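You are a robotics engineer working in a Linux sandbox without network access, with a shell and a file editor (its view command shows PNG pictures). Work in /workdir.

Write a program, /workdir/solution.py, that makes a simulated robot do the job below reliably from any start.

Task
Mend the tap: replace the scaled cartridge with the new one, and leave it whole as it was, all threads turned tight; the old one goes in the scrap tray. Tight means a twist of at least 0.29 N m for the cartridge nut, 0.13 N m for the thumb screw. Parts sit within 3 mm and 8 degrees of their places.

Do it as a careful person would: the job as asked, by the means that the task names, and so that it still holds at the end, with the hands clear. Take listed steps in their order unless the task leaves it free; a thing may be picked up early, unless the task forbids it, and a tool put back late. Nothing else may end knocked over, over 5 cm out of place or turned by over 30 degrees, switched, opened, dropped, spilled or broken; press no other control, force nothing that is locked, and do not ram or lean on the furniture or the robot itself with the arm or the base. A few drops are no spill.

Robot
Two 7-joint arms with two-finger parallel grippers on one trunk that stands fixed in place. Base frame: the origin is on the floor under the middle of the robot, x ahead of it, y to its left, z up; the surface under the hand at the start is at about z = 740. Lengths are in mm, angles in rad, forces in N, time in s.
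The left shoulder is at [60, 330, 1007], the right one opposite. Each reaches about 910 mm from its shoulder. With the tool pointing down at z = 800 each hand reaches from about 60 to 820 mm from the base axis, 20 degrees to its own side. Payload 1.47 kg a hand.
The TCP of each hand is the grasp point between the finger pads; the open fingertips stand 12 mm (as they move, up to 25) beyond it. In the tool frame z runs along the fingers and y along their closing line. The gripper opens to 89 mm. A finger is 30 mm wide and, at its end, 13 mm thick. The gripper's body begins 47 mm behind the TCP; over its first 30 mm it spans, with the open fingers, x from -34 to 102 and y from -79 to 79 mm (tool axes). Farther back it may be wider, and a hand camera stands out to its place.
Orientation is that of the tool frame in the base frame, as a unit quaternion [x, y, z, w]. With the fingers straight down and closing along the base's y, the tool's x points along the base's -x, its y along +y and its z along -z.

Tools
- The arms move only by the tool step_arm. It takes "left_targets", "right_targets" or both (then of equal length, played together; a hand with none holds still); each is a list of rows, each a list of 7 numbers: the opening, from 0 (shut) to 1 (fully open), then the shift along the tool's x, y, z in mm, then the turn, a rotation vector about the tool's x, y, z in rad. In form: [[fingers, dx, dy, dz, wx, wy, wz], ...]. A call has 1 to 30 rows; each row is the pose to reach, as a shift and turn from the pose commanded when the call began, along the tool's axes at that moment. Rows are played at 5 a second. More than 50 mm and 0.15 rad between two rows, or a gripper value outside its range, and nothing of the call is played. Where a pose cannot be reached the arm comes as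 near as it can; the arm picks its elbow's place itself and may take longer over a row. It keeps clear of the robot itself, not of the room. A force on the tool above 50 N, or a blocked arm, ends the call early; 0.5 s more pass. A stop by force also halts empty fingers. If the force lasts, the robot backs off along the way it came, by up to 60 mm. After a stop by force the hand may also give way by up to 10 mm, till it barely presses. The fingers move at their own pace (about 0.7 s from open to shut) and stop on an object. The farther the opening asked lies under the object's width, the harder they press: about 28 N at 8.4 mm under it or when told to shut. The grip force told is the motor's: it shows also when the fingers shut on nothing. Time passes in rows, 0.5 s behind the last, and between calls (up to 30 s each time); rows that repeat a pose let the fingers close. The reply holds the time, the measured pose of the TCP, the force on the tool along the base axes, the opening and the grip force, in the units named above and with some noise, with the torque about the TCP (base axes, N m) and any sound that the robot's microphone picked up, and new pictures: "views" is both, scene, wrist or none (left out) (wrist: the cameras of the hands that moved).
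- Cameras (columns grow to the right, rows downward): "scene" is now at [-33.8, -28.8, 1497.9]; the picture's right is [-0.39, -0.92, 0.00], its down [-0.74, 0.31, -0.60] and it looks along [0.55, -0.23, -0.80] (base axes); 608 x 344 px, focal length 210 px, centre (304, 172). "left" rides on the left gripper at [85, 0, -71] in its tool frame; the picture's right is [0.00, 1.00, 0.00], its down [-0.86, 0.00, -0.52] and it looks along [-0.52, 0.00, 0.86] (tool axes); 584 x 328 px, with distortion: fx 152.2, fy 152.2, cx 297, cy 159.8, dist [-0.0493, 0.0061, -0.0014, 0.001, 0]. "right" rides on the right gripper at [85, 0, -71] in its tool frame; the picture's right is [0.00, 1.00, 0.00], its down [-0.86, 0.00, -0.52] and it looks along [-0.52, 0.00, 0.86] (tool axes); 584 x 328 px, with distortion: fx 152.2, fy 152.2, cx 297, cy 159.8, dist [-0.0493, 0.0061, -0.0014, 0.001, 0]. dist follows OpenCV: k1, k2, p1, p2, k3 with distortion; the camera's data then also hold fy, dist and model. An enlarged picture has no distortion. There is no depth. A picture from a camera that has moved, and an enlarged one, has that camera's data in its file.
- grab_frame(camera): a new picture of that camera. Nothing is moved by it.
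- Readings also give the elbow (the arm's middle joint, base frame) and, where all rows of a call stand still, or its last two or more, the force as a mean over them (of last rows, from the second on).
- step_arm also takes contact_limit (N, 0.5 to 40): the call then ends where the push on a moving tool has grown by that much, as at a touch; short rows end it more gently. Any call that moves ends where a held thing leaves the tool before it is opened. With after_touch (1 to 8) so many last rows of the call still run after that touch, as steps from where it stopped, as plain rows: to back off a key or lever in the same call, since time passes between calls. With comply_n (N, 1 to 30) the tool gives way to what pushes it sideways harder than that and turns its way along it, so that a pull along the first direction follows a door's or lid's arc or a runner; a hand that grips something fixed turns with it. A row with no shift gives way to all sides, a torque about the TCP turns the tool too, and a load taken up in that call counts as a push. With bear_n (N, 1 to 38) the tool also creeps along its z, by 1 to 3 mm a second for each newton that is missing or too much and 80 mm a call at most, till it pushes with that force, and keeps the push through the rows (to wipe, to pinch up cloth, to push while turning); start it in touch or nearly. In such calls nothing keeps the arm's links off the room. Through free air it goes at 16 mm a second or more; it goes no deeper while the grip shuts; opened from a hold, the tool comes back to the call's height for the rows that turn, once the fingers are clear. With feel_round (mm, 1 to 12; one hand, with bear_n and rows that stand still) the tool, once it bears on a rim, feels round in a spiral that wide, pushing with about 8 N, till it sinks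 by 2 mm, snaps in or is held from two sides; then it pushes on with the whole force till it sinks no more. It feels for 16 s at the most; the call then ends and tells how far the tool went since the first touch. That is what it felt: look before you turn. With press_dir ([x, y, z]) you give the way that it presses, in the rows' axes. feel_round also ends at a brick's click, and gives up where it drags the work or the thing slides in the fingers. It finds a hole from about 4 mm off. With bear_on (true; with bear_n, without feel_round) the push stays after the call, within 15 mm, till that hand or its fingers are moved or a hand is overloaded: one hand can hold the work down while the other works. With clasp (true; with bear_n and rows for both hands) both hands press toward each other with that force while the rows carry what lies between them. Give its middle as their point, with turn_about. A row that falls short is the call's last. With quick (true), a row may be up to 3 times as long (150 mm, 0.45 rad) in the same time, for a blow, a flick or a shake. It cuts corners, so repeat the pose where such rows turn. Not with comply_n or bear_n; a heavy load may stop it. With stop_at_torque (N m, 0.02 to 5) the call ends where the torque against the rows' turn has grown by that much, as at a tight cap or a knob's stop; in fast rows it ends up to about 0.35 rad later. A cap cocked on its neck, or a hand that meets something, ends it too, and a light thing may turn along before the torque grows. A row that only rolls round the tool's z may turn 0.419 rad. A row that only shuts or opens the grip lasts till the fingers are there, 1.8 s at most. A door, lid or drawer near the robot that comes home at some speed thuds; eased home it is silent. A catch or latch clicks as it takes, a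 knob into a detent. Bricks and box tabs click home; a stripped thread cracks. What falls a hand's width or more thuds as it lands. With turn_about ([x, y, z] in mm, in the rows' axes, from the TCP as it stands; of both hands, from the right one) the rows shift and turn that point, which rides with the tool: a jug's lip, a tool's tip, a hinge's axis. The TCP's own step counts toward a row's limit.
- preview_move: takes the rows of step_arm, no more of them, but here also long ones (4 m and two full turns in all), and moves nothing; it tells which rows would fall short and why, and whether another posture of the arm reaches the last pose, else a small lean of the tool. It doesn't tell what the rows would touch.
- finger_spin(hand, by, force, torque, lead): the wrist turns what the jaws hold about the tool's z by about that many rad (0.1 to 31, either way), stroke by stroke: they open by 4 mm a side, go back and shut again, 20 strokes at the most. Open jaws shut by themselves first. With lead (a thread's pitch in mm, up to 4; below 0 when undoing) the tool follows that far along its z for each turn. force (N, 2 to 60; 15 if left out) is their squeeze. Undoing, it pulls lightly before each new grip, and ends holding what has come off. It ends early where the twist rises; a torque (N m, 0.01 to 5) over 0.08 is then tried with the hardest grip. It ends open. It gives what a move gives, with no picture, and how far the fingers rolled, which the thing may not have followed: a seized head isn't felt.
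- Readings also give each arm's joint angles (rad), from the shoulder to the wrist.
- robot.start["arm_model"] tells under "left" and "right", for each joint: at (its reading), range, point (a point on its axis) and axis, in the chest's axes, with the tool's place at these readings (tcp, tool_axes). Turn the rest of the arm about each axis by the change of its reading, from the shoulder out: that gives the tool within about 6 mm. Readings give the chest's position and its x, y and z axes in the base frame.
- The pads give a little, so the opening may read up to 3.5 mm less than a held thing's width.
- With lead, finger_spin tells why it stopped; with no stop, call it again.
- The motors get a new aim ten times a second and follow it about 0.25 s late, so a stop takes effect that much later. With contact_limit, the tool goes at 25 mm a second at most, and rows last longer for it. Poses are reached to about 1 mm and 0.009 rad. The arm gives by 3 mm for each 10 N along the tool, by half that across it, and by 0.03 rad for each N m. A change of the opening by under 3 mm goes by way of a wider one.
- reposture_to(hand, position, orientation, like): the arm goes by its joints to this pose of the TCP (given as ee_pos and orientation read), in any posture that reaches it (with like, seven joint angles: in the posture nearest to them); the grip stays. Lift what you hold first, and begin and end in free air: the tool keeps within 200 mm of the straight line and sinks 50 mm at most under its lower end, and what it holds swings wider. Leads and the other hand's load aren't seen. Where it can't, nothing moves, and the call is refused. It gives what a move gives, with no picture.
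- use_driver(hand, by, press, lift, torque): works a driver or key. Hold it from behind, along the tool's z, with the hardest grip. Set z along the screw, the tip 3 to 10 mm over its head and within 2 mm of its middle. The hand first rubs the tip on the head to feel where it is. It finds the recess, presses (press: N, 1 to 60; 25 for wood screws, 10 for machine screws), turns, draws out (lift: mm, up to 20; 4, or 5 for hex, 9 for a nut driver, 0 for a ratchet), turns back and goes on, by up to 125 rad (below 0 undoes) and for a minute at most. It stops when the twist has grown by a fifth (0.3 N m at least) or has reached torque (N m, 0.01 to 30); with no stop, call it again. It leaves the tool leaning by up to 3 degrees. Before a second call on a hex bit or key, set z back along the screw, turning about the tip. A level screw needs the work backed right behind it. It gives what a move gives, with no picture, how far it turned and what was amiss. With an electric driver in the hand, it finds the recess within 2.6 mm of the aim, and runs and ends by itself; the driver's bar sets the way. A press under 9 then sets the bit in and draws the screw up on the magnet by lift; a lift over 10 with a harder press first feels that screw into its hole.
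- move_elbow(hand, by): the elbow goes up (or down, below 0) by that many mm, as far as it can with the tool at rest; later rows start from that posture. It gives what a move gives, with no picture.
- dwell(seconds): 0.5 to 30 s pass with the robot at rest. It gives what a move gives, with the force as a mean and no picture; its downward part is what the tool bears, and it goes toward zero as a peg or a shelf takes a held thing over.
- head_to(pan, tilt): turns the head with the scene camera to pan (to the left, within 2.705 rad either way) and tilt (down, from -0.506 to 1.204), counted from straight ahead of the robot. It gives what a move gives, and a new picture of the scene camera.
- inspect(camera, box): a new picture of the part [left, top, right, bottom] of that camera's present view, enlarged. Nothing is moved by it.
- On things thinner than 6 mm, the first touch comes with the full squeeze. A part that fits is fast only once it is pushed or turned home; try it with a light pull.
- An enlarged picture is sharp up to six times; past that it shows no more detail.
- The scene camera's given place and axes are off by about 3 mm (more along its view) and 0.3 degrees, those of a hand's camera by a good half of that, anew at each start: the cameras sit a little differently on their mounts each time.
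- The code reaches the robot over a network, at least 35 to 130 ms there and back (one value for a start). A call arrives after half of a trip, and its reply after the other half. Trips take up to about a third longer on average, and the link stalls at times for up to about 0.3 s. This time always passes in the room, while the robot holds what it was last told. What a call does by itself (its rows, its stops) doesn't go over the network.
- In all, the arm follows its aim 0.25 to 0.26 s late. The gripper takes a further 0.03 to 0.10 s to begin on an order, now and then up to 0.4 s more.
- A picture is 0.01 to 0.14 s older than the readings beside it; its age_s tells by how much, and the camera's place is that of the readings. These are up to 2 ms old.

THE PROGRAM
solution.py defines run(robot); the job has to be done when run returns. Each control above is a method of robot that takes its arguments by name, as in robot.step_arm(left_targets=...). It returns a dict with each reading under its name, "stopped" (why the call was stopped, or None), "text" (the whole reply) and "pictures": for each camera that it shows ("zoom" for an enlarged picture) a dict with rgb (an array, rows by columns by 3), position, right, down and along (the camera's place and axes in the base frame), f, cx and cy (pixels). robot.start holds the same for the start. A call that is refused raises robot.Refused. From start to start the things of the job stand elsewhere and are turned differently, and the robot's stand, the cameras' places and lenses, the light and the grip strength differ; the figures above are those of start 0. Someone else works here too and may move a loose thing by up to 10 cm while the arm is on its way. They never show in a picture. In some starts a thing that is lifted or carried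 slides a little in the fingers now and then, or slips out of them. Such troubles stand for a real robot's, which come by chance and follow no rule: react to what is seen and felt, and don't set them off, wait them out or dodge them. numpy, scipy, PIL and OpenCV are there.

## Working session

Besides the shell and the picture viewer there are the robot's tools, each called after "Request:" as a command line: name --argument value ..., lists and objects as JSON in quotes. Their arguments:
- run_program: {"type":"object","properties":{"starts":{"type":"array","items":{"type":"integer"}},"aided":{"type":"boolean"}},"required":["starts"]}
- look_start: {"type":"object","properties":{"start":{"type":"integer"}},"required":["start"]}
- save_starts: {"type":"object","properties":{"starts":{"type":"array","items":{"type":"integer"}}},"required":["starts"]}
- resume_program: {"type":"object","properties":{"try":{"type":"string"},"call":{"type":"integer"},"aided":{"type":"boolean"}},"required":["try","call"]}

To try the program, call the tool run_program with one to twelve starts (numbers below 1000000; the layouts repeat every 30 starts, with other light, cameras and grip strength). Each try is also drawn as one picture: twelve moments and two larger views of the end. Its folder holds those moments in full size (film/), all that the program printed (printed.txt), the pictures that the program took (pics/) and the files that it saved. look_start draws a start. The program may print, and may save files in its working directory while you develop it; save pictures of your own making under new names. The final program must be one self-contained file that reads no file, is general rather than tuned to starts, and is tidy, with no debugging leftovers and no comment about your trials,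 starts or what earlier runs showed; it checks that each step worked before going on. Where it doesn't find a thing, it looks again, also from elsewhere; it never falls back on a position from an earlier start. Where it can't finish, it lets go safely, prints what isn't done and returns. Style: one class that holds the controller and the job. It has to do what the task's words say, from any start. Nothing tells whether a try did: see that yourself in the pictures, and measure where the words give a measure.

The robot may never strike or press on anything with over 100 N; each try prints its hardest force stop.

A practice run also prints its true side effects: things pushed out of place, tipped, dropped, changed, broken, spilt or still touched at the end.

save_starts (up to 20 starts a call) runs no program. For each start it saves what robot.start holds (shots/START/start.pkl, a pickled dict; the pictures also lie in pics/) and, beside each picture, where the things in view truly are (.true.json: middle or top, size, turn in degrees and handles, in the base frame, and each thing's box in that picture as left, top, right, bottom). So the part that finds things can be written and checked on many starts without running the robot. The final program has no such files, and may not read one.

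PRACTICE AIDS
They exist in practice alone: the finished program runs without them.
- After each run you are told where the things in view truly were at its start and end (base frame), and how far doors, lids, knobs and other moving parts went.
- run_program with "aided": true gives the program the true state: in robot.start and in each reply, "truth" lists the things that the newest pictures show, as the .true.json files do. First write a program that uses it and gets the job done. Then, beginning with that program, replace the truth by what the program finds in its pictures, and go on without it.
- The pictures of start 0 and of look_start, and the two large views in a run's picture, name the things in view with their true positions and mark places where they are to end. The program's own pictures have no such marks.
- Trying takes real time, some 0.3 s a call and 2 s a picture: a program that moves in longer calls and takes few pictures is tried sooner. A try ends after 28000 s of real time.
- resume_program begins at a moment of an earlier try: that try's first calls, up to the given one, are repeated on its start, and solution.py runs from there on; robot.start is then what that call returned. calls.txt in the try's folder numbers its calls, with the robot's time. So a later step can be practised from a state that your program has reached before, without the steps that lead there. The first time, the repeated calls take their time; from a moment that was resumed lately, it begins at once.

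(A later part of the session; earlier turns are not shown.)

```bash
cd /workdir && sed -n 1,480p src/40_job.py
```

```text
# ---------------------------------------------------------------- the job

def part(label, seat, width, tips, waist, entry, loose=0.0, pitch=0.0, tight=0.0, angles=None):
    """What the hands need to know of a part.

    seat: its height over the table when home; tips, waist: how far over its underside the fingertips
    end when it stands, and where they take it when it lies; entry, loose: how far over its seat it
    meets a narrow fit, and is let go; angles: where the camera may be, counted from its key or arm.
    """
    return SimpleNamespace(label=label, seat=seat, width=width, tips=tips, waist=waist, entry=entry,
                           loose=loose, pitch=pitch, tight=tight, angles=angles)


KEYED = (0, 0.3, -0.25, 0.6, PI, PI + 0.35, PI - 0.35, PI + 0.7, PI - 0.7)
PARTS = {
    "screw": part("thumb screw", 129.0, 22.0, 15.0, 18.5, 13.0, loose=3.2, pitch=0.8, tight=0.13),
    "lever": part("lever", 125.0, 39.0, 2.5, 8.5, 16.0, angles=(0, 0.3, -0.25, PI, PI + 0.3, PI - 0.3)),
    "dome": part("cover dome", 88.0, 50.0, 8.0, 21.0, 26.0, loose=10.0),
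    "nut": part("cartridge nut", 92.0, 45.0, 3.5, 14.0, 16.0, loose=4.6, pitch=1.5, tight=0.29),
    "old": part("old cartridge", 75.0, 34.0, 28.0, 26.0, 26.0),
    "new": part("new cartridge", 75.0, 34.0, 23.0, 26.0, 26.0, loose=3.0, angles=KEYED),
}
COLOURS = {"new": "blue", "tray": "red", "board": "wood"}
SIDES = {"left": 1, "right": -1}
FACING = np.diag([1.0, -1.0, -1.0])
ROLL_LIMIT = 2.8
LONGEST_STRETCH = 647.0
CONVINCING = 0.33
STILL = np.zeros((1, 3))


class TapMender:
    def __init__(self, robot):
        self.robot, self.state = robot, dict(robot.start)
        self.aims, self.openings, self.lenses, self.mounts, self.shoulders = {}, {}, {}, {}, {}
        for self.hand in SIDES:
            picture, tool = robot.start["pictures"][self.hand], self.tool()
            self.aims[self.hand], self.openings[self.hand] = self.stance(), FULL_OPENING
            self.lenses[self.hand] = lens_of(picture)
            self.lenses[self.hand].camera = chain(inverse(tool), (picture["position"], camera_axes(picture)))
            self.mounts[self.hand] = np.r_[self.lenses[self.hand].camera[0], 0, 0, 0]
            self.shoulders[self.hand] = np.add(self.state["chest position"], np.dot(
                robot.start["arm_model"][self.hand]["point"][0], self.state["chest axes"]))
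        self.trust = dict.fromkeys(SIDES, 1)
        self.table = 740.0
        self.poses, self.last_seen = {}, {}
        self.stations, self.references = [], []
        self.grid = self.mat = self.on_table = None
        self.held = self.grasp = None

    # ------------------------------------------------------------ the arms

    def call(self, control, **arguments):
        reply = getattr(self.robot, control)(**arguments)
        self.state.update(reply)
        return reply

    def reading(self, name):
        return self.state[f"{self.hand}_{name}"]

    def tool(self):
        return np.array(self.reading("ee_pos"), float), Rotation.from_quat(self.reading("orientation")).as_matrix()

    def stance(self):
        """The measured stance; the last joint tells in which turn its yaw lies."""
        tool = self.tool()
        roll = SIDES[self.hand] * (PI + self.reading("joint angles")[6])
        return stance_of(tool, bearing(tool[0] - self.reading("elbow")) + roll)

    def middle_yaw(self, point):
        return bearing(point - self.shoulders[self.hand]) + SIDES[self.hand] * PI

    def stance_for(self, pose):
        return stance_of(pose, self.middle_yaw(pose[0]))

    def stretch(self, pose):
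        """How far the wrist is from the shoulder."""
        wrist = local(pose, self.shoulders[self.hand]) + [0, 0, 247]
        return float(np.hypot(np.hypot(*wrist[:2]) - 76, wrist[2]))

    def reaches(self, pose):
        roll = self.stance_for(pose)[5] - self.middle_yaw(pose[0])
        return 170 < self.stretch(pose) < LONGEST_STRETCH and abs(roll) < ROLL_LIMIT - 0.04

    def within_reach(self, pose, lowest):
        while self.stretch(pose) > LONGEST_STRETCH and pose[0][2] > lowest + 2:
            pose = raised(pose, -2)
        return pose

    def rows(self, stances):
        start = pose_of(self.aims[self.hand])
        return [[float(value) for value in (min(self.openings[self.hand] / FULL_OPENING, 1), *local(start, stance[:3]),
                                            *turn_of(start[1].T @ pose_of(stance)[1]))] for stance in stances]

    def follow(self, wanted, broke_off):
        """Keep track of the commanded stance, from which all rows count. The readings scatter about it."""
        aim, actual = wanted.copy(), self.stance()
        moved = np.linalg.norm(wanted[:3] - self.aims[self.hand][:3]) > 3
        actual[:3] -= np.multiply(self.reading("ft_force"), [0.15, 0.15, 0.3])
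        if broke_off or np.linalg.norm(actual[:3] - aim[:3]) > 4:
            along = slice(0, 3) if apart(actual, aim) > 1.8 else slice(2, 3)
            aim[along], self.trust[self.hand] = actual[along], 1
        elif moved and np.linalg.norm(self.reading("ft_force")) < 2.5:
            self.trust[self.hand] = min(self.trust[self.hand] + 1, 4)
            aim += (self.stance() - aim) / self.trust[self.hand]
        if np.abs(actual[3:] - aim[3:]).max() > 0.03:
            aim[3:] = actual[3:]
        self.aims[self.hand] = aim

    def play(self, stances, **guards):
        """Go through the stances. Tells whether a guard ended the move; any other stop is a failure."""
        for first in range(0, len(stances), 30):
            batch = stances[first:first + 30]
            stopped = self.call("step_arm", **{f"{self.hand}_targets": self.rows(batch)}, views="none", **guards)["stopped"]
            self.follow(batch[-1], stopped or "bear_n" in guards)
            if self.held and (self.reading("width") < 3 or "left the tool" in (stopped or "")):
                label = PARTS[self.held].label
                self.last_seen[self.held] = place(self.tool(), self.grasp[0])
                self.held = None
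                raise RuntimeError(f"the {label} slipped out of the fingers")
            if stopped and not guards:
                raise RuntimeError(f"the {self.hand} arm was stopped: {stopped}")
            if stopped:
                return True
        return False

    def move(self, pose, stride=40, hold=0, **guards):
        stances = between(self.aims[self.hand], stance_of(pose, self.aims[self.hand][5]), stride)
        return self.play(stances + stances[-1:] * hold, **guards)

    def shift(self, up=0.0, roll=0.0, stride=40, hold=0, **guards):
        stances = between(self.aims[self.hand], self.aims[self.hand] + [0, 0, up, 0, 0, roll], stride)
        return self.play(stances + stances[-1:] * hold, **guards)

    def grip(self, opening):
        self.openings[self.hand] = min(opening, FULL_OPENING)
        self.shift()

    def clearance(self, tool, opening=None, ignore=()):
        """How far the hand, and what it holds, is from the table and the known things."""
        points = hand_points(round(self.reading("width") if opening is None else opening))
        if self.held:
            points = np.concatenate([points, place(self.grasp, SHAPES[self.held].points[::2])])
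        points = place(tool, points)
        least = points[:, 2].min() - self.table
        for solid, pose in self.things(*ignore):
            near = points[np.linalg.norm(points - place(pose, solid.middle), axis=1) < solid.size + 90]
            least = min(least, distance_to(solid, local(pose, near)).min(initial=least))
        return least

    def travel(self, pose, opening=None):
        """Go up, across and down to a pose in free air, high enough to clear what is in the way."""
        if opening is not None:
            self.openings[self.hand] = min(opening, FULL_OPENING)
        width = self.reading("width") if self.held else self.openings[self.hand]
        start, goal = self.aims[self.hand].copy(), self.stance_for(pose)
        hang = max(25.0, place(self.grasp, SHAPES[self.held].points)[:, 2].max() if self.held else 0)
        height = max(start[2], goal[2], self.table + hang + 90 if apart(start, goal) > 70 else 0)
        for height in np.arange(height, height + 200, 10):
            first, last = (np.r_[self.within_reach((at(end, height), pose_of(end)[1]), end[2])[0], end[3:]]
                           for end in (start, goal))
            rolled, on_the_way = first.copy(), 0.14 * apart(start, goal) / 40 + 0.3
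            rolled[5] = np.clip(np.clip(first[5], goal[5] - on_the_way, goal[5] + on_the_way),
                                *(self.middle_yaw(first[:3]) + np.array([-ROLL_LIMIT, ROLL_LIMIT])))
            if all(self.clearance(pose_of(stance), width) > 7
                   for stance in between(first, rolled, 15) + between(rolled, last, 15)):
                break
        corners, stride = [start, first, rolled, last, goal], 30 if self.held else 45
        self.play([stance for a, b in zip(corners, corners[1:]) if np.abs(a - b).max() > 0.01
                   for stance in between(a, b, stride)] + [goal])

    def use(self, hand):
        """Work with this hand from now on; the other one draws back to its own side."""
        if hand != self.hand:
            self.stand_by()
            self.hand = hand

    def stand_by(self):
        side = SIDES[self.hand]
        self.travel((at(self.shoulders[self.hand] + [270, side * 110, 0], self.table + 360),
                     turn_z(side * 0.95) @ FINGERS_DOWN), FULL_OPENING)

    # ------------------------------------------------------------ looking

    def things(self, *but):
        return [(SHAPES[name], pose) for name, pose in self.poses.items() if name not in but]

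    def picture(self, centre, half):
        """An enlarged view about a pixel of the hand's camera, half as many pixels to each side."""
        size = self.lenses[self.hand].size
        half = np.minimum(half * size / size[1], size / 2)
        centre = np.clip(centre, half, size - half)
        reply = self.robot.inspect(camera=self.hand, box=[int(x) for x in (*(centre - half), *(centre + half))])
        return make_view(reply["pictures"]["zoom"], self.tool(), self.reading("width"), self.mounts[self.hand])

    def look(self, point, radius):
        lens, point = self.lenses[self.hand], local(self.tool(), point)
        return self.picture(project(lens, point), max(radius / pixel_size(lens, point), 24))

    def overview(self, station):
        hand, position, yaw = station
        self.use(hand)
        self.travel(self.within_reach((position, turn_z(yaw) @ FINGERS_DOWN), self.table + 200),
                    None if self.held else FULL_OPENING)
        lens = self.lenses[hand]
        return self.picture(lens.centre - [0, 0.17 * lens.focal], 0.55 * lens.focal)

    def find_tap(self):
        """Find the tap roughly, by its plate, from above the table."""
        for y in (60, 260, -60):
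            station = ("left", np.array([360.0, y, self.table + 410]), 0.0 if y < 100 else 0.4)
            view = self.overview(station)
            poses = [(np.array([520.0, y - 60, self.table]), turn_z(PI + angle)) for angle in np.arange(-3, 4) * 0.15]
            shifts = level_grid(np.arange(-230, 231, 7), np.arange(-330, 331, 7)).reshape(-1, 3)
            pose, score = spot([view], SHAPES["body"], poses, shifts, (10, 10, 0, 0, 0, 0.2), count=5)
            if score > CONVINCING:
                self.put_tap(pose)
                self.stations, self.references = [station], [view]
                return
        raise RuntimeError("the tap was not found")

    def put_tap(self, pose):
        self.poses["body"], self.table = pose, pose[0][2]
        self.poses.update({name: self.seat(name) for name in PARTS if name != "new"})

    def seat(self, name):
        return raised(self.poses["body"], PARTS[name].seat)

    def calibrate(self, hand, looks, doubt):
        """Look at the tap from several sides and solve for its pose and for the camera's mount together.

        looks: (yaw from the wrist's middle, tilt toward the shoulder); doubt: how far off the tap may be.
        """
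        self.use(hand)
        tap, given, views = self.poses["body"], self.mounts[hand], []
        top = place(self.seat("screw"), UP * 25)
        for roll, tilt in looks:
            up = np.cos(tilt) * UP + np.sin(tilt) * level(bearing(self.shoulders[hand] - top))
            axes = turn(tilt_to(up)) @ turn_z(self.middle_yaw(top) + roll) @ FINGERS_DOWN
            self.travel((top + 42 * up, axes), FULL_OPENING)
            views.append(self.look(top - UP * 60, 105))

        def unpack(x):
            for view in views:
                remount(view, given + x[:6])
            return tap[0] + x[6:9], turn_z(x[9]) @ tap[1]

        def misfit(x):
            pose = unpack(x)
            return np.concatenate([(project(view, place(pose, points)) - pixels).ravel() * weight
                                   for view, points, pixels, weight in marks] + [x / spread])

        spread, x = np.array([2, 2, 2, 0.004, 0.004, 0.004, doubt, doubt, doubt, doubt / 100]), np.zeros(10)
        for reach in (18, 3, 1):
            self.put_tap(unpack(x))
            marks = []
            for view in views:
                for name, points, weight in (("screw", UP[None] * 24, 2.5), ("body", BOLTS, 1.0)):
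                    pose, score = spot([view], SHAPES[name], [self.poses[name]], level_shifts(reach, 1),
                                       (3, 3, 0, 0, 0, 0.03 * (name == "body")), self.things(name, "old"))
                    points = points[in_sight(view, place(pose, points), self.things(name))]
                    if score > CONVINCING and len(points):
                        marks.append((view, local(self.poses["body"], place(self.poses[name], points)),
                                      project(view, place(pose, points)), weight))
            if len(marks) <= len(views):
                raise RuntimeError("the tap could not be measured")
            x = least_squares(misfit, x, x_scale=spread, loss="soft_l1").x
        self.put_tap(unpack(x))
        self.mounts[hand] = given + x[:6]
        for station, view in zip(self.stations, self.references):
            if station[0] == hand:
                remount(view, self.mounts[hand])

    def note_station(self, hand, ahead, aside, height, yaw):
        self.stations.append((hand, self.poses["body"][0] + [ahead, aside, height], yaw))
        self.references.append(self.overview(self.stations[-1]))

    def survey(self):
        """Find the tap and what stands about it, and keep pictures of the table to compare with later."""
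        for hand in ("left", "right"):
            self.hand = hand
            self.stand_by()
            self.call("move_elbow", hand=hand, by=300)
        self.hand = "left"
        self.find_tap()
        self.find_leaflet()
        self.calibrate("left", [(-2.4, 0), (-1.3, 0.35), (0, 0), (1.3, 0.35), (2.0, 0)], 10.0)
        self.note_station("left", -20, 20, 300, PI)
        self.note_station("left", -130, 300, 380, 0.75)
        self.calibrate("right", [(2.2, 0), (0.6, 0), (-1.0, 0)], 0.1)
        self.note_station("right", -130, -230, 380, -0.6)
        tap = self.poses["body"][0]
        self.grid = level_grid(tap[0] + np.arange(-330, 261, 3), tap[1] + np.arange(-480, 601, 3), self.table)
        self.mat = np.max([seen_from_above(view, colour_map(view, "green"), self.grid) for view in self.references], 0) > 0.5
        corners = cv2.findNonZero(cv2.erode(self.mat.astype(np.uint8), np.ones((7, 7))))
        self.on_table = cv2.fillConvexPoly(np.zeros(self.mat.shape, np.float32), cv2.convexHull(corners), 1.0)
        for name in ("tray", "board"):
            guesses = [fit for view in self.references for fit in self.candidates(name, view, None, False)]
            if guesses:
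                self.poses[name] = max(guesses, key=lambda fit: fit[1])[0]

    def find_leaflet(self):
        poses = [chain(self.poses["body"], (np.array([-140.0, -30, 0]), turn_z(angle) @ turn_y(-LEAFLET_LEAN)))
                 for angle in np.arange(-4, 5) * 0.05]
        shifts = level_grid(np.arange(-80, 81, 6), np.arange(-170, 171, 6)).reshape(-1, 3)
        pose, score = spot(self.references[:1], SHAPES["leaflet"], poses, shifts, (10, 10, 0, 0, 0, 0.1), self.things())
        if score > CONVINCING:
            self.poses["leaflet"] = pose

    def floor_at(self, point):
        """The height of the level surface under a point."""
        for name, (low, high), top in (("board", BOARD, 14.0), ("body", PLATE, PLATE[1][2]), ("tray", TRAY, 4.0)):
            if name in self.poses:
                x, y, _ = local(self.poses[name], point)
                if low[0] < x < high[0] and low[1] < y < high[1]:
                    return self.table + top
        return self.table

    def rests_near(self, name, view, point, reach):
        """The best fit of a thing that rests, any way up, near where the view shows a point."""
        solid, eye, poses = SHAPES[name], view.camera[0], []
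        floors = {self.floor_at(point + level(a) * 20) for a in range(6)} if name in PARTS else {self.table}
        for floor in floors:
            for pose in ways_to_rest(name, at(point, floor)):
                centre = place(pose, solid.middle)
                seen_at = eye + (point - eye) * (centre[2] - eye[2]) / (point[2] - eye[2])
                poses.append((pose[0] + seen_at - centre, pose[1]))
        tilt = 0.1 * (name in PARTS)
        return spot([view], solid, poses, level_shifts(reach, max(reach / 8, 2)), (10, 10, 0.3, tilt, tilt, 0.2),
                    self.things(name), count=6 if name in PARTS else 3)

    def candidates(self, name, view, earlier, closer):
        """Fits of a thing at the places where its colour shows or the table has changed, the best first."""
        solid, grid = SHAPES[name], self.grid + UP * 18
        weights = seen_from_above(view, colour_map(view, COLOURS[name]), grid) if name in COLOURS else changes(view, earlier, grid)
        points = peaks(weights * self.on_table, grid, 0.8 * min(solid.size, 30) if name in PARTS else 0.8 * solid.size, 9 if name not in COLOURS else 3)
        if name not in COLOURS:
            for other in set(PARTS) & set(self.poses) - {name}:
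                known = project(view, place(self.poses[other], SHAPES[other].points))
                points = [point for point in points
                          if np.linalg.norm(known - project(view, point), axis=1).min() * pixel_size(view, point) > 8]
            points = sorted(points, key=lambda point: apart(point, self.last_seen[name]))[:5]
        reach = max(0.45 * solid.size, 18)
        fits = [self.rests_near(name, self.look(point, solid.size + 45) if closer else view, point, reach) for point in points]
        return sorted((fit for fit in fits if fit[1] > 0.8 * CONVINCING), key=lambda fit: -fit[1])

    def search(self, name):
        """Yield places where a thing may be, from one station after the other."""
        order = list(zip(self.stations, self.references))
        if name in self.last_seen:
            order.sort(key=lambda entry: apart(entry[0][1] + level(entry[0][2]) * 100, self.last_seen[name]))
        for station, earlier in order:
            if not self.held or station[0] == self.hand:
                for pose, _ in self.candidates(name, self.overview(station), earlier, name in PARTS)[:2]:
                    yield pose

    def hand_for(self, name, point):
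        """The left hand, or for the old cartridge the right, unless only the other one reaches."""
        first, second = ("right", "left") if name == "old" else ("left", "right")
        return first if apart(point, self.shoulders[first]) < max(705, apart(point, self.shoulders[second])) else second

    def look_at(self, name, pose, yaw=None, shun=()):
        """Hold the camera over a thing, on a side from which it shows well, and take a picture."""
        solid, others = SHAPES[name], self.things(name)
        points, choices = place(pose, solid.points), []
        above = at(middle_of(name, pose), points[:, 2].max() + 42)
        wish = self.aims[self.hand][5] if yaw is None else self.middle_yaw(above) + wrap(yaw - self.middle_yaw(above))
        for angle in [wish, *(self.middle_yaw(above) + np.linspace(-2.6, 2.6, 9))]:
            tool = (above, turn_z(angle) @ FINGERS_DOWN)
            while self.clearance(tool, FULL_OPENING) < 12 and tool[0][2] < above[2] + 200:
                tool = raised(tool, 10)
            cost = (10 * (1 - unhidden(points, place(tool, self.mounts[self.hand][:3]), others).mean())
                    + 0.5 * abs(angle - wish) + 0.02 * (tool[0][2] - above[2]) + 100 * (not self.reaches(tool))
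                    + sum(6 * max(0, 1.5 - abs(wrap(angle - stance_of(view.tool, 0)[5]))) for view in shun))
            choices.append((cost, tool))
        self.travel(min(choices, key=lambda choice: choice[0])[1], FULL_OPENING)
        return self.look(place(pose, solid.middle), solid.size + 25)

    def examine(self, name, guess, trusted):
        """Measure a part near a guess. One view will do for a standing part that is where it was left."""
        solid, others = SHAPES[name], self.things(name)
        self.use(self.hand_for(name, guess[0]))
        keyed = PARTS[name].angles is not None and lean(guess) < 0.45
        views = [self.look_at(name, guess, bearing(-guess[1][:, 0]) if keyed else None)]
        tilt = 0.04 if name == "lever" else 0.01
        poses = [spun(guess, angle) for angle in ((0, 0.1, -0.1) if name == "lever" else (0,))]
        pose, score = spot(views, solid, poses, level_shifts(14, 1), (3, 3, 0.3, tilt, tilt, 0.1), others)
        if not (trusted and lean(guess) < 0.2 and score > CONVINCING + 0.05 and apart(pose[0], guess[0]) < 4):
            if not self.on_tap(guess):
                pose, score = max((pose, score), self.rests_near(name, views[0], place(guess, solid.middle), 20),
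                                  key=lambda fit: fit[1])
            if score < 0.6 * CONVINCING:
                return None
            views.insert(0, self.look_at(name, pose, shun=views))
            ray = place(pose, solid.middle) - views[1].camera[0]
            shifts = (np.arange(-20, 21, 1.5)[:, None, None] * ray / np.linalg.norm(ray) + level_shifts(3, 1.5)).reshape(-1, 3)
            pose, score = spot(views, solid, [pose], shifts, (5, 5, 5, 0.3, 0.3, 0.3), others, count=4)
            pose, score = refine(views, solid, pose, (3, 3, 3, 0.2, 0.2, 0.2), others)
            if score < CONVINCING:
                return None
            if lean(pose) < 0.07 and name != "lever":
                pose = refine(views, solid, righted(pose), (3, 3, 3, 0, 0, 0.1), others)[0]
        while name == "new" and lean(pose) < 0.45:
            pose, clear = turn_to_key(views[::-1], pose, others)
            if clear > CONVINCING or len(views) > 3:
                break
            views.insert(0, self.look_at(name, pose, shun=views))
        return pose

    def on_tap(self, pose):
        return apart(pose[0], self.poses["body"][0]) < 20 and pose[0][2] > self.table + 60 and lean(pose) < 0.6

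    def locate(self, name):
        """Look where a part was left; if it isn't there, search the tap and the table."""
        guess = self.poses.pop(name, None)
        pose = guess and self.examine(name, guess, True)
        if guess:
            self.last_seen[name] = guess[0]
        if not pose and name in self.last_seen and apart(self.last_seen[name], self.poses["body"][0]) < 50:
            pose = self.fallen_on_tap(name)
        for _ in range(2):
            for guess in () if pose else self.search(name):
                pose = self.examine(name, guess, False)
                if pose:
                    break
        if not pose:
            raise RuntimeError(f"the {PARTS[name].label} was not found")
        self.poses[name] = pose
        return pose

    def fallen_on_tap(self, name):
        self.use(self.hand_for(name, self.poses["body"][0]))
        seat = self.seat(name)
        view = self.look_at(name, raised(seat, 8))
        poses = [spun(seat, angle) for angle in (np.arange(-6, 7) * 0.1 if name == "lever" else (0,))]
        shifts = (np.arange(-1, PARTS[name].entry + 8, 1.5)[:, None, None] * UP + level_shifts(4.5, 1.5)).reshape(-1, 3)
        pose, score = spot([view], SHAPES[name], poses, shifts, (2, 2, 3, 0.2, 0.2, 0.2), self.things(name), count=5)
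        return self.examine(name, pose, False) if score > 0.8 * CONVINCING else None

    def in_hand(self):
        """Measure how the held part sits in the fingers; it may have slid down or swung about them."""
        solid, tool, others = SHAPES[self.held], self.tool(), self.things()
        expected = chain(tool, self.grasp)
        view = self.look(place(expected, solid.middle) - UP * 4, min(solid.size, 38) + 14)
        spin = 0.08 * (PARTS[self.held].angles is not None)
        pose, score = spot([view], solid, [expected], level_shifts(1.5, 0.5), (0.8, 0.6, 0.3, 0.005, 0.02, spin),
                           others, tool[1], count=2)
        pads = place(tool, UP * 15)
        swings = [turn(tool[1][:, 1] * angle) for angle in np.arange(-4, 5) * 0.1]
        poses = [(pads + swing @ (expected[0] - pads), swing @ expected[1]) for swing in swings]
        shifts = np.array([tool[1][:, 0] * x - UP * z for z in np.arange(-3, 26, 1.0) for x in np.arange(-4, 5, 1.0)])
        slid, slid_score = spot([view], solid, poses, shifts, (2, 0.6, 3, 0.01, 0.1, spin), others, tool[1], count=6)
        if slid_score > score + 0.08:
            pose, score = slid, slid_score
        self.grasp = chain(inverse(tool), pose)
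        return score

    # ------------------------------------------------------------ handling

    def ways_to_grip(self, name, pose):
        """Poses of the tool that hold a part, the best first. One that lies is taken with the hand leaning
        toward its top, so that it can be stood up."""
        data = PARTS[name]
        if lean(pose) < 0.45:
            now = bearing(local(pose, pose[0] - level(self.aims[self.hand][5])))
            angles = data.angles or now + np.array(sorted(np.arange(-11, 13) * PI / 12, key=abs))
            return [chain(pose, (UP * (data.tips + higher + tip_depth(data.width)), turn_z(angle) @ FACING))
                    for higher in (0, 3, 6) for angle in angles]
        top = bearing(pose[1][:, 2])
        directions = [top] if lean(pose) < 2.8 else [bearing(-pose[1][:, 0])] if name == "lever" else np.arange(12) * PI / 6
        leanings = [(direction, min(tilt, lean(pose))) for tilt in (0.6, 0.48, 0.36) for direction in directions]
        leanings += [(direction + back, 0.0) for back in (0, PI) for direction in directions]
        attitudes = [turn_z(direction) @ turn_y(tilt) @ FACING for direction, tilt in leanings]
        return [(place(pose, UP * data.waist) - axes @ [x, 0, z], axes)
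                for axes in attitudes for x, z in ((-2, 15), (0, 17), (4, 18), (8, 18), (10, 20), (0, 21))]

    def pick_up(self, name, pose):
        data = PARTS[name]
        for margin, play in ((3.0, 16), (1.2, 16), (1.2, 8), (-0.5, 6)):
            tool = next((tool for tool in self.ways_to_grip(name, pose) if self.reaches(tool) and all(
```

```bash
cd /workdir && sed -n 481,1100p src/40_job.py
```

```text
                self.clearance((place(tool, -UP * back), tool[1]), data.width + gap, (name,)) > margin * (gap > 0 or not self.on_tap(pose))
                for back, gap in ((0, play), (0, 0), (25, play)))), None)
            if tool:
                break
        else:
            raise RuntimeError(f"there is no room for the fingers at the {data.label}")
        inner = local(tool, place(pose, SHAPES[name].points))
        before = place(tool, -UP * (tip_depth(data.width) - inner[np.abs(inner[:, 0]) < 20, 2].min() + 8)), tool[1]
        self.travel(before, data.width + play)
        if self.move(tool, stride=5, contact_limit=5):
            self.shift(up=2.5)
        grasp = chain(inverse(self.tool()), pose)
        self.grip(0)
        if not data.width - 5 < self.reading("width") < data.width + 4.5:
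            raise RuntimeError(f"the fingers did not close on the {data.label}")
        self.hold(name, grasp)

    def hold(self, name, grasp):
        """Note a part as held; the fingers have centred it and set its axis square to their closing line."""
        centre = middle_of(name, grasp) * [1, 0, 1]
        axis = grasp[1][:, 2] * [1, 0, 1]
        axes = turn(np.cross(grasp[1][:, 2], axis / np.linalg.norm(axis))) @ grasp[1]
        self.held, self.grasp = name, (centre - axes[:, 2] * SHAPES[name].middle[2], axes)
        self.poses.pop(name, None)

    def lift(self):
        """Raise the held part straight up until it is clear."""
        tool = pose_of(self.aims[self.hand])
        height = next((height for height in np.arange(15, 90, 2.0) if self.clearance(raised(tool, height)) > 8), 90)
        if self.move(raised(tool, height), stride=6, contact_limit=35):
            raise RuntimeError(f"the {PARTS[self.held].label} is stuck")

    def let_go(self):
        """Open the fingers and draw back; the part stays where it is."""
        name, tool = self.held, self.tool()
        pose = self.poses[name] = chain(tool, self.grasp)
        self.held = None
        self.move((tool[0] + UP * 0.3, pose_of(self.aims[self.hand])[1]))
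        self.grip(PARTS[name].width + 14)
        self.draw_back(tip_depth(PARTS[name].width) - local(tool, place(pose, SHAPES[name].points))[:, 2].min() + 8)

    def draw_back(self, distance):
        tool = pose_of(self.aims[self.hand])
        self.move(self.within_reach((place(tool, -UP * distance), tool[1]), tool[0][2]), stride=20)

    def hand_pose(self, point, yaw, slant=0.0):
        """The pose of the tool that rests the held part on a point, leaning by slant."""
        axes = turn_z(yaw) @ FINGERS_DOWN
        tilt = tilt_to(axes @ self.grasp[1][:, 2])
        axes = turn(-tilt * (1 - slant / max(np.linalg.norm(tilt), 1e-9))) @ axes
        return chain(resting(self.held, point, axes @ self.grasp[1]), inverse(self.grasp))

    def yaw_at(self, point, slant, hover, margin, ignore=()):
        """A yaw with which the hand can rest its part on a point, or None."""
        middle = self.middle_yaw(point)
        steep = lean((None, -self.hand_pose(point, middle, slant)[1])) > 0.4
        wish = middle if steep else self.aims[self.hand][5]
        for yaw in sorted(middle + np.linspace(-2.6, 2.6, 15), key=lambda yaw: abs(yaw - wish)):
            tool = raised(self.hand_pose(point, yaw, slant), hover)
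            pickable = slant != PI / 2 or self.reaches((tool[0], turn_z(bearing(tool[1] @ self.grasp[1][:, 2])) @ FACING))
            if (self.reaches(tool) and pickable and not (steep and (self.stretch(tool) < 300 or abs(yaw - middle) > 1.9))
                    and self.clearance(tool, PARTS[self.held].width + 14, ignore) > margin):
                return yaw
        return None

    def free_spots(self, name):
        """Points on the bare mat with room for a part and the fingers, the nearest to the tap first."""
        bare = self.mat.copy()
        for solid, pose in self.things("leaflet"):
            corners = (place(pose, solid.points)[:, :2] - self.grid[0, 0, :2]) / apart(self.grid[0, 0], self.grid[0, 1])
            bare &= cv2.fillConvexPoly(np.ones(bare.shape, np.uint8), cv2.convexHull(corners.astype(np.int32)), 0) > 0
        room = cv2.distanceTransform(np.pad(bare, 1).astype(np.uint8), cv2.DIST_L2, 5)[1:-1:5, 1:-1:5].ravel() * 3
        points, need = self.grid[::5, ::5].reshape(-1, 3), 52
        owner = self.shoulders["right" if name == "old" else "left"]
        tap = self.poses["body"][0]
        cost = (np.linalg.norm(points - tap, axis=1) + 3 * np.maximum(70 - room, 0) + 2 * np.maximum(tap[0] - 170 - points[:, 0], 0)
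                + 4 * np.maximum(points[:, 0] - tap[0], 0))
        return [points[i] for i in np.argsort(cost) if room[i] > need and 250 < apart(points[i], owner) < 690]

    def is_bare(self, points):
        """Whether the mat shows at these points, as far as they are in sight."""
        view = self.look(points.mean(0), 90)
        points = points[in_sight(view, points, self.things() + [(SHAPES[self.held], chain(view.tool, self.grasp))])]
        return len(points) < 10 or lookup(colour_map(view, "green"), project(view, points)).mean() > 0.8

    def set_down(self, point, yaw, slant=0.0):
        self.travel(raised(self.hand_pose(point, yaw, slant), 22))
        self.in_hand()
        tool = self.hand_pose(point, yaw, slant)
        self.move(raised(tool, 12), stride=10, contact_limit=4)
        self.move(raised(tool, -8), stride=3, contact_limit=2.5)
        name = self.held
        self.let_go()
        axes = self.poses[name][1] @ turn_y(0.1 * (name == "lever"))
        self.poses[name] = resting(name, point, axes)

    def park(self):
        """Put the held part down: standing if the hand can lean that far, else a quarter turn nearer to it."""
        name, held_at = self.held, np.arccos(np.clip(-self.grasp[1][2, 2], -1, 1))
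        slant = 0.0 if held_at < 1.25 else PI / 2 if held_at < 2.82 else PI
        if name == "screw" and slant == 0:
            return self.park_screw()
        taken = []
        for point in self.free_spots(name):
            if any(apart(point, other) < 60 for other in taken):
                continue
            yaw = self.yaw_at(point, slant, 14, 10)
            if yaw is None:
                continue
            tool = self.hand_pose(point, yaw, slant)
            self.travel(raised(tool, 85))
            if self.is_bare(point + level_shifts(40, 5)):
                return self.set_down(point, yaw, slant)
            taken.append(point)
        raise RuntimeError(f"there is no free place for the {PARTS[name].label}")

    def lower_into(self, tool, entry, force):
        """Lower the held part along a vertical to a pose of the tool. Gives how far short of it the tool stopped."""
        if not self.move(raised(tool, entry + 2.5), stride=5, contact_limit=force):
            self.move(raised(tool, -4), stride=3, contact_limit=force)
        return self.tool()[0][2] - tool[0][2]

    def find_socket(self, view=None):
        """Measure the screw's socket on the kit board; if it isn't there, find the board anew."""
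        def fit(seen, pose, reach):
            return spot([seen], SHAPES["socket"], [pose], level_shifts(reach, 1), (3, 3, 0.2, 0, 0, 0), self.things("socket", "screw"))

        if view is not None:
            pose, score = fit(view, self.poses["socket"], 10)
            if score > CONVINCING:
                self.poses["socket"] = pose
                return True
        self.poses.pop("socket", None)
        for board in self.search("board"):
            ends = [spun(board, angle) for angle in (0, PI)]
            guesses = [(place(end, SOCKET_ON_BOARD), np.eye(3)) for end in ends]
            self.poses["board"] = board
            pose, score = max((fit(self.look(guess[0], 40), guess, 14) for guess in guesses), key=lambda each: each[1])
            if score > CONVINCING + 0.1:
                self.poses["socket"] = pose
                return False
        raise RuntimeError("the socket for the thumb screw was not found")

    def park_screw(self):
        """Stand the screw in its socket, and let go only when it has sunk in."""
        for attempt in range(12):
            yaw = self.yaw_at(self.poses["socket"][0] + UP * SCREW_IN_SOCKET, 0.0, 7, 2, ("socket",))
            if yaw is None:
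                raise RuntimeError("there is no room for the hand at the socket")
            self.travel(raised(self.hand_pose(self.poses["socket"][0], yaw), 32))
            if not self.find_socket(self.look(self.poses["socket"][0] + UP * 12, 30)):
                continue
            self.in_hand()
            aside = level(2.4 * attempt) * 0.45 * np.sqrt(attempt)
            point = self.poses["socket"][0] + UP * SCREW_IN_SOCKET
            if self.lower_into(self.hand_pose(point + aside, yaw), 13, 3) < 7.5:
                self.let_go()
                self.poses["screw"] = point, np.eye(3)
                return
            self.shift(up=18, stride=10)
        raise RuntimeError("the thumb screw did not go into its socket")

    def fetch(self, name):
        """Take a part upright into the hand that works with it, standing it up or passing it over first."""
        for _ in range(6):
            pose = self.locate(name)
            if self.on_tap(pose) and PARTS[name].pitch and lean(pose) < 0.1:
                self.unscrew(name, pose[0][2] - self.seat(name)[0][2])
            else:
                self.pick_up(name, pose)
            self.lift()
            if lean(pose) < 0.45 and (self.hand == "right") == (name == "old"):
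                return
            self.park()
        raise RuntimeError(f"the {PARTS[name].label} could not be stood up")

    # ------------------------------------------------------------ threads

    def take_thread(self, name, height, way):
        """Shut the fingers on a threaded part with the wrist wound back; gives the stroke that it has that way."""
        data = PARTS[name]
        centre = place(self.seat(name), UP * (max(height, 0) + data.tips + tip_depth(data.width)))
        if apart(self.tool()[0], centre) > 4 or self.tool()[0][2] > centre[2] + 8:
            above = at(centre, self.seat(name)[0][2] + SHAPES[name].points[:, 2].max() + height + 32)
            self.travel((above, turn_z(self.middle_yaw(centre) - way * 2.4) @ FINGERS_DOWN), data.width + 12)
            if self.move((centre, pose_of(self.aims[self.hand])[1]), stride=5, contact_limit=5):
                raise RuntimeError(f"something is in the way at the {data.label}")
        else:
            self.grip(data.width + 10)
        start = self.aims[self.hand]
        wound = np.r_[centre, 0, 0, start[5] - way * ROLL_LIMIT - self.reading("joint angles")[6]]
        self.play([np.r_[wound[:5], start[5]]] + between(np.r_[wound[:5], start[5]], wound, 40))
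        self.grip(0)
        if abs(self.reading("width") - data.width + 1) > 4:
            raise RuntimeError(f"the fingers did not close on the {data.label}")
        return way * ROLL_LIMIT - self.reading("joint angles")[6]

    def unscrew(self, name, height):
        """Turn a part out, stroke by stroke, until a light pull finds it free."""
        data = PARTS[name]
        for _ in range(12):
            stroke = self.take_thread(name, height, 1)
            grasp = chain(inverse(self.tool()), raised(self.seat(name), height))
            rise, low = data.pitch * stroke / (2 * PI), self.aims[self.hand][2]
            self.shift(up=rise + 2.5, roll=stroke, hold=2)
            if self.reading("mean force")[2] > -2.5:
                self.shift(up=3, hold=2)
                if self.reading("mean force")[2] > -2.5:
                    return self.hold(name, grasp)
            rise = min(rise, max(data.loose - height, 0))
            self.shift(up=low + rise - self.aims[self.hand][2])
            height += rise
        raise RuntimeError(f"the {data.label} does not come off")

    def twist_now(self, count):
        return np.mean([self.call("dwell", seconds=0.5)[f"{self.hand}_moment"][2] for _ in range(count)])

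    def pull_tight(self, name, height):
        """Turn on in small steps and measure the twist; tells whether it is well over what counts as tight."""
        data, twists = PARTS[name], []
        self.take_thread(name, height, -1)
        at_rest = self.twist_now(5)
        for _ in range(18):
            self.shift(roll=-0.05)
            twists.append(self.reading("moment")[2] - at_rest)
            if len(twists) > 2 and np.mean(twists[-3:]) > 1.25 * data.tight + 0.05:
                break
        return (np.mean(twists[-4:]) + self.twist_now(4) - at_rest) / 2 > data.tight + 0.025

    def screw_home(self, name):
        data = PARTS[name]
        height = data.loose
        for count in range(11):
            stroke = self.take_thread(name, height, -1)
            yaw = self.aims[self.hand][5]
            stopped = self.shift(roll=stroke, bear_n=4, stop_at_torque=0.12 + 0.45 * data.tight)
            height = max(height + data.pitch * (self.aims[self.hand][5] - yaw) / (2 * PI), 0)
            self.shift(up=self.tool()[0][2] - self.aims[self.hand][2])
            if (stopped or count > 5) and self.pull_tight(name, height):
                self.grip(data.width + 14)
                return self.draw_back(25)
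        raise RuntimeError(f"the {data.label} does not come tight")

    # ------------------------------------------------------------ the steps

    def prepare(self):
        """Make sure of the socket and of the new cartridge before the tap is opened."""
        self.use("left")
        if "socket" not in self.poses:
            self.find_socket()
        pose = self.locate("new")
        if lean(pose) > 0.2 or apart(pose[0], self.poses["socket"][0]) < 36:
            self.fetch("new") if lean(pose) < 0.45 else (self.pick_up("new", pose), self.lift())
            self.park()

    def take_off(self, name):
        for _ in range(5):
            if name not in self.poses or self.on_tap(self.poses[name]) or not self.is_parked(name):
                pose = self.poses[name] if name in self.poses and not self.on_tap(self.poses[name]) else None
                self.fetch(name)
                self.park()
            self.locate(name)
            if self.is_parked(name):
                return
        raise RuntimeError(f"the {PARTS[name].label} does not stay where it is put")

    def is_parked(self, name):
        pose = self.poses[name]
        if name == "screw":
            return apart(pose[0], self.poses["socket"][0]) < 6 and lean(pose) < 0.3
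        return lean(pose) < 0.2 and apart(pose[0], self.poses["body"][0]) > 90

    def in_tray(self, pose):
        x, y, z = local(self.poses["tray"], middle_of("old", pose))
        return abs(x) < TRAY[1][0] - 12 and abs(y) < TRAY[1][1] - 12 and z < 42

    def find_tray(self):
        self.last_seen["tray"] = self.poses.get("tray", self.poses["body"])[0]
        pose = next(self.search("tray"), None)
        if pose is None:
            raise RuntimeError("the scrap tray was not found")
        self.poses["tray"] = pose

    def scrap_old(self):
        self.find_tray()
        if "old" not in self.poses and self.in_tray(self.locate("old")):
            return
        self.fetch("old")
        for _ in range(3):
            point = place(self.poses["tray"], UP * 4)
            yaw = self.yaw_at(point, 0.0, 10, 5)
            if yaw is None:
                raise RuntimeError("the scrap tray is out of reach")
            self.travel(raised(self.hand_pose(point, yaw), 110))
            view = self.look(point, 110)
            pose, score = spot([view], SHAPES["tray"], [self.poses["tray"]], level_shifts(24, 3), (10, 10, 0, 0, 0, 0.2),
                               [(SHAPES["old"], chain(view.tool, self.grasp))])
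            if score > CONVINCING + 0.1:
                self.poses["tray"] = pose
                self.set_down(place(pose, UP * 4), yaw)
                if self.in_tray(self.locate("old")):
                    return
                break
            self.find_tray()
        raise RuntimeError("the old cartridge is not in the tray")

    def insert(self, name):
        """Lower the held part onto the tap until it has entered, feeling round where it lands on a rim."""
        data, seat = PARTS[name], self.seat(name)
        yaw = self.middle_yaw(seat[0]) + (2.4 if data.pitch else -2.2)

        def home():
            return chain(seat, inverse(self.grasp)) if data.angles else self.hand_pose(seat[0], yaw)

        for attempt in range(4):
            height = next(height for height in np.arange(data.entry + 10, 200, 2.0) if self.clearance(raised(home(), height)) > 8)
            self.travel(raised(home(), height))
            self.in_hand()
            tool = chain(spun(seat, (0, 0, 0.05, -0.05)[attempt]), inverse(self.grasp)) if data.angles else home()
            short = self.lower_into(tool, data.entry, 5)
            if short > data.loose + 2.8:
                self.shift(hold=2, bear_n=8, feel_round=2 + attempt)
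                short = self.tool()[0][2] - tool[0][2]
            if short < data.loose + 2.8:
                return
            self.lift()
        raise RuntimeError(f"the {data.label} does not go on")

    def sits(self, name, height=0.0):
        """Look whether a part sits on the tap at that height over its seat, straight and turned right."""
        data, seat = PARTS[name], self.seat(name)
        view = self.look_at(name, seat, bearing(-seat[1][:, 0]) if data.angles else None)
        tilt = 0.04 if name == "lever" else 0.02
        pose, score = spot([view], SHAPES[name], [seat], np.arange(-2, data.entry + 4, 0.7)[:, None] * UP,
                           (0.4, 0.4, 3, tilt, tilt, 0.1), self.things(name))
        if score < CONVINCING:
            self.poses.pop(name, None)
            self.last_seen[name] = seat[0]
            return False
        self.poses[name] = pose
        turned = abs(turn_of(pose[1] @ seat[1].T)[2]) if data.angles else 0
        return abs(pose[0][2] - seat[0][2] - height) < 2.0 and lean(pose) < 0.09 and turned < 0.11

    def put_on(self, name):
        data = PARTS[name]
        self.fetch(name)
        self.insert(name)
        if name == "dome":
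            self.shift(hold=6, bear_n=24)
        self.let_go()
        if data.pitch:
            self.screw_home(name)
        if not self.sits(name):
            raise RuntimeError(f"the {data.label} does not sit right")

    def make_safe(self):
        """After a failed step: put down what is held, open the fingers and draw back."""
        for attempt in range(2):
            try:
                if self.held:
                    self.lift()
                    self.park() if attempt == 0 else self.lay_aside()
                self.grip(min(self.reading("width") + 14, FULL_OPENING) if self.reading("width") > 3 else 30)
                return self.draw_back(40)
            except (RuntimeError, self.robot.Refused):
                continue

    def lay_aside(self):
        """Rest the held part on the mat just as it is held."""
        point = self.free_spots(self.held)[0]
        self.travel(raised(self.hand_pose(point, self.middle_yaw(point), np.arccos(-self.grasp[1][2, 2])), 20))
        self.shift(up=-35, stride=3, contact_limit=2.5)
        self.let_go()

    def work(self):
        steps = [("survey the table", self.survey, ()), ("check the new cartridge", self.prepare, ())]
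        steps += [(f"take off the {PARTS[name].label}", self.take_off, (name,)) for name in ("screw", "lever", "dome", "nut")]
        steps += [("put the old cartridge in the scrap tray", self.scrap_old, ())]
        steps += [(f"fit the {PARTS[name].label}", self.put_on, (name,)) for name in ("new", "nut", "dome", "lever", "screw")]
        for index, (title, step, arguments) in enumerate(steps):
            for _ in range(6):
                try:
                    step(*arguments)
                    break
                except (RuntimeError, self.robot.Refused) as trouble:
                    print(f"Trying to {title}: {trouble}.")
                    self.make_safe()
            else:
                print("Not done: " + "; ".join(title for title, _, _ in steps[index:]) + ".")
                break
        else:
            print("The tap is mended.")
        self.stand_by()


def run(robot):
    TapMender(robot).work()
```

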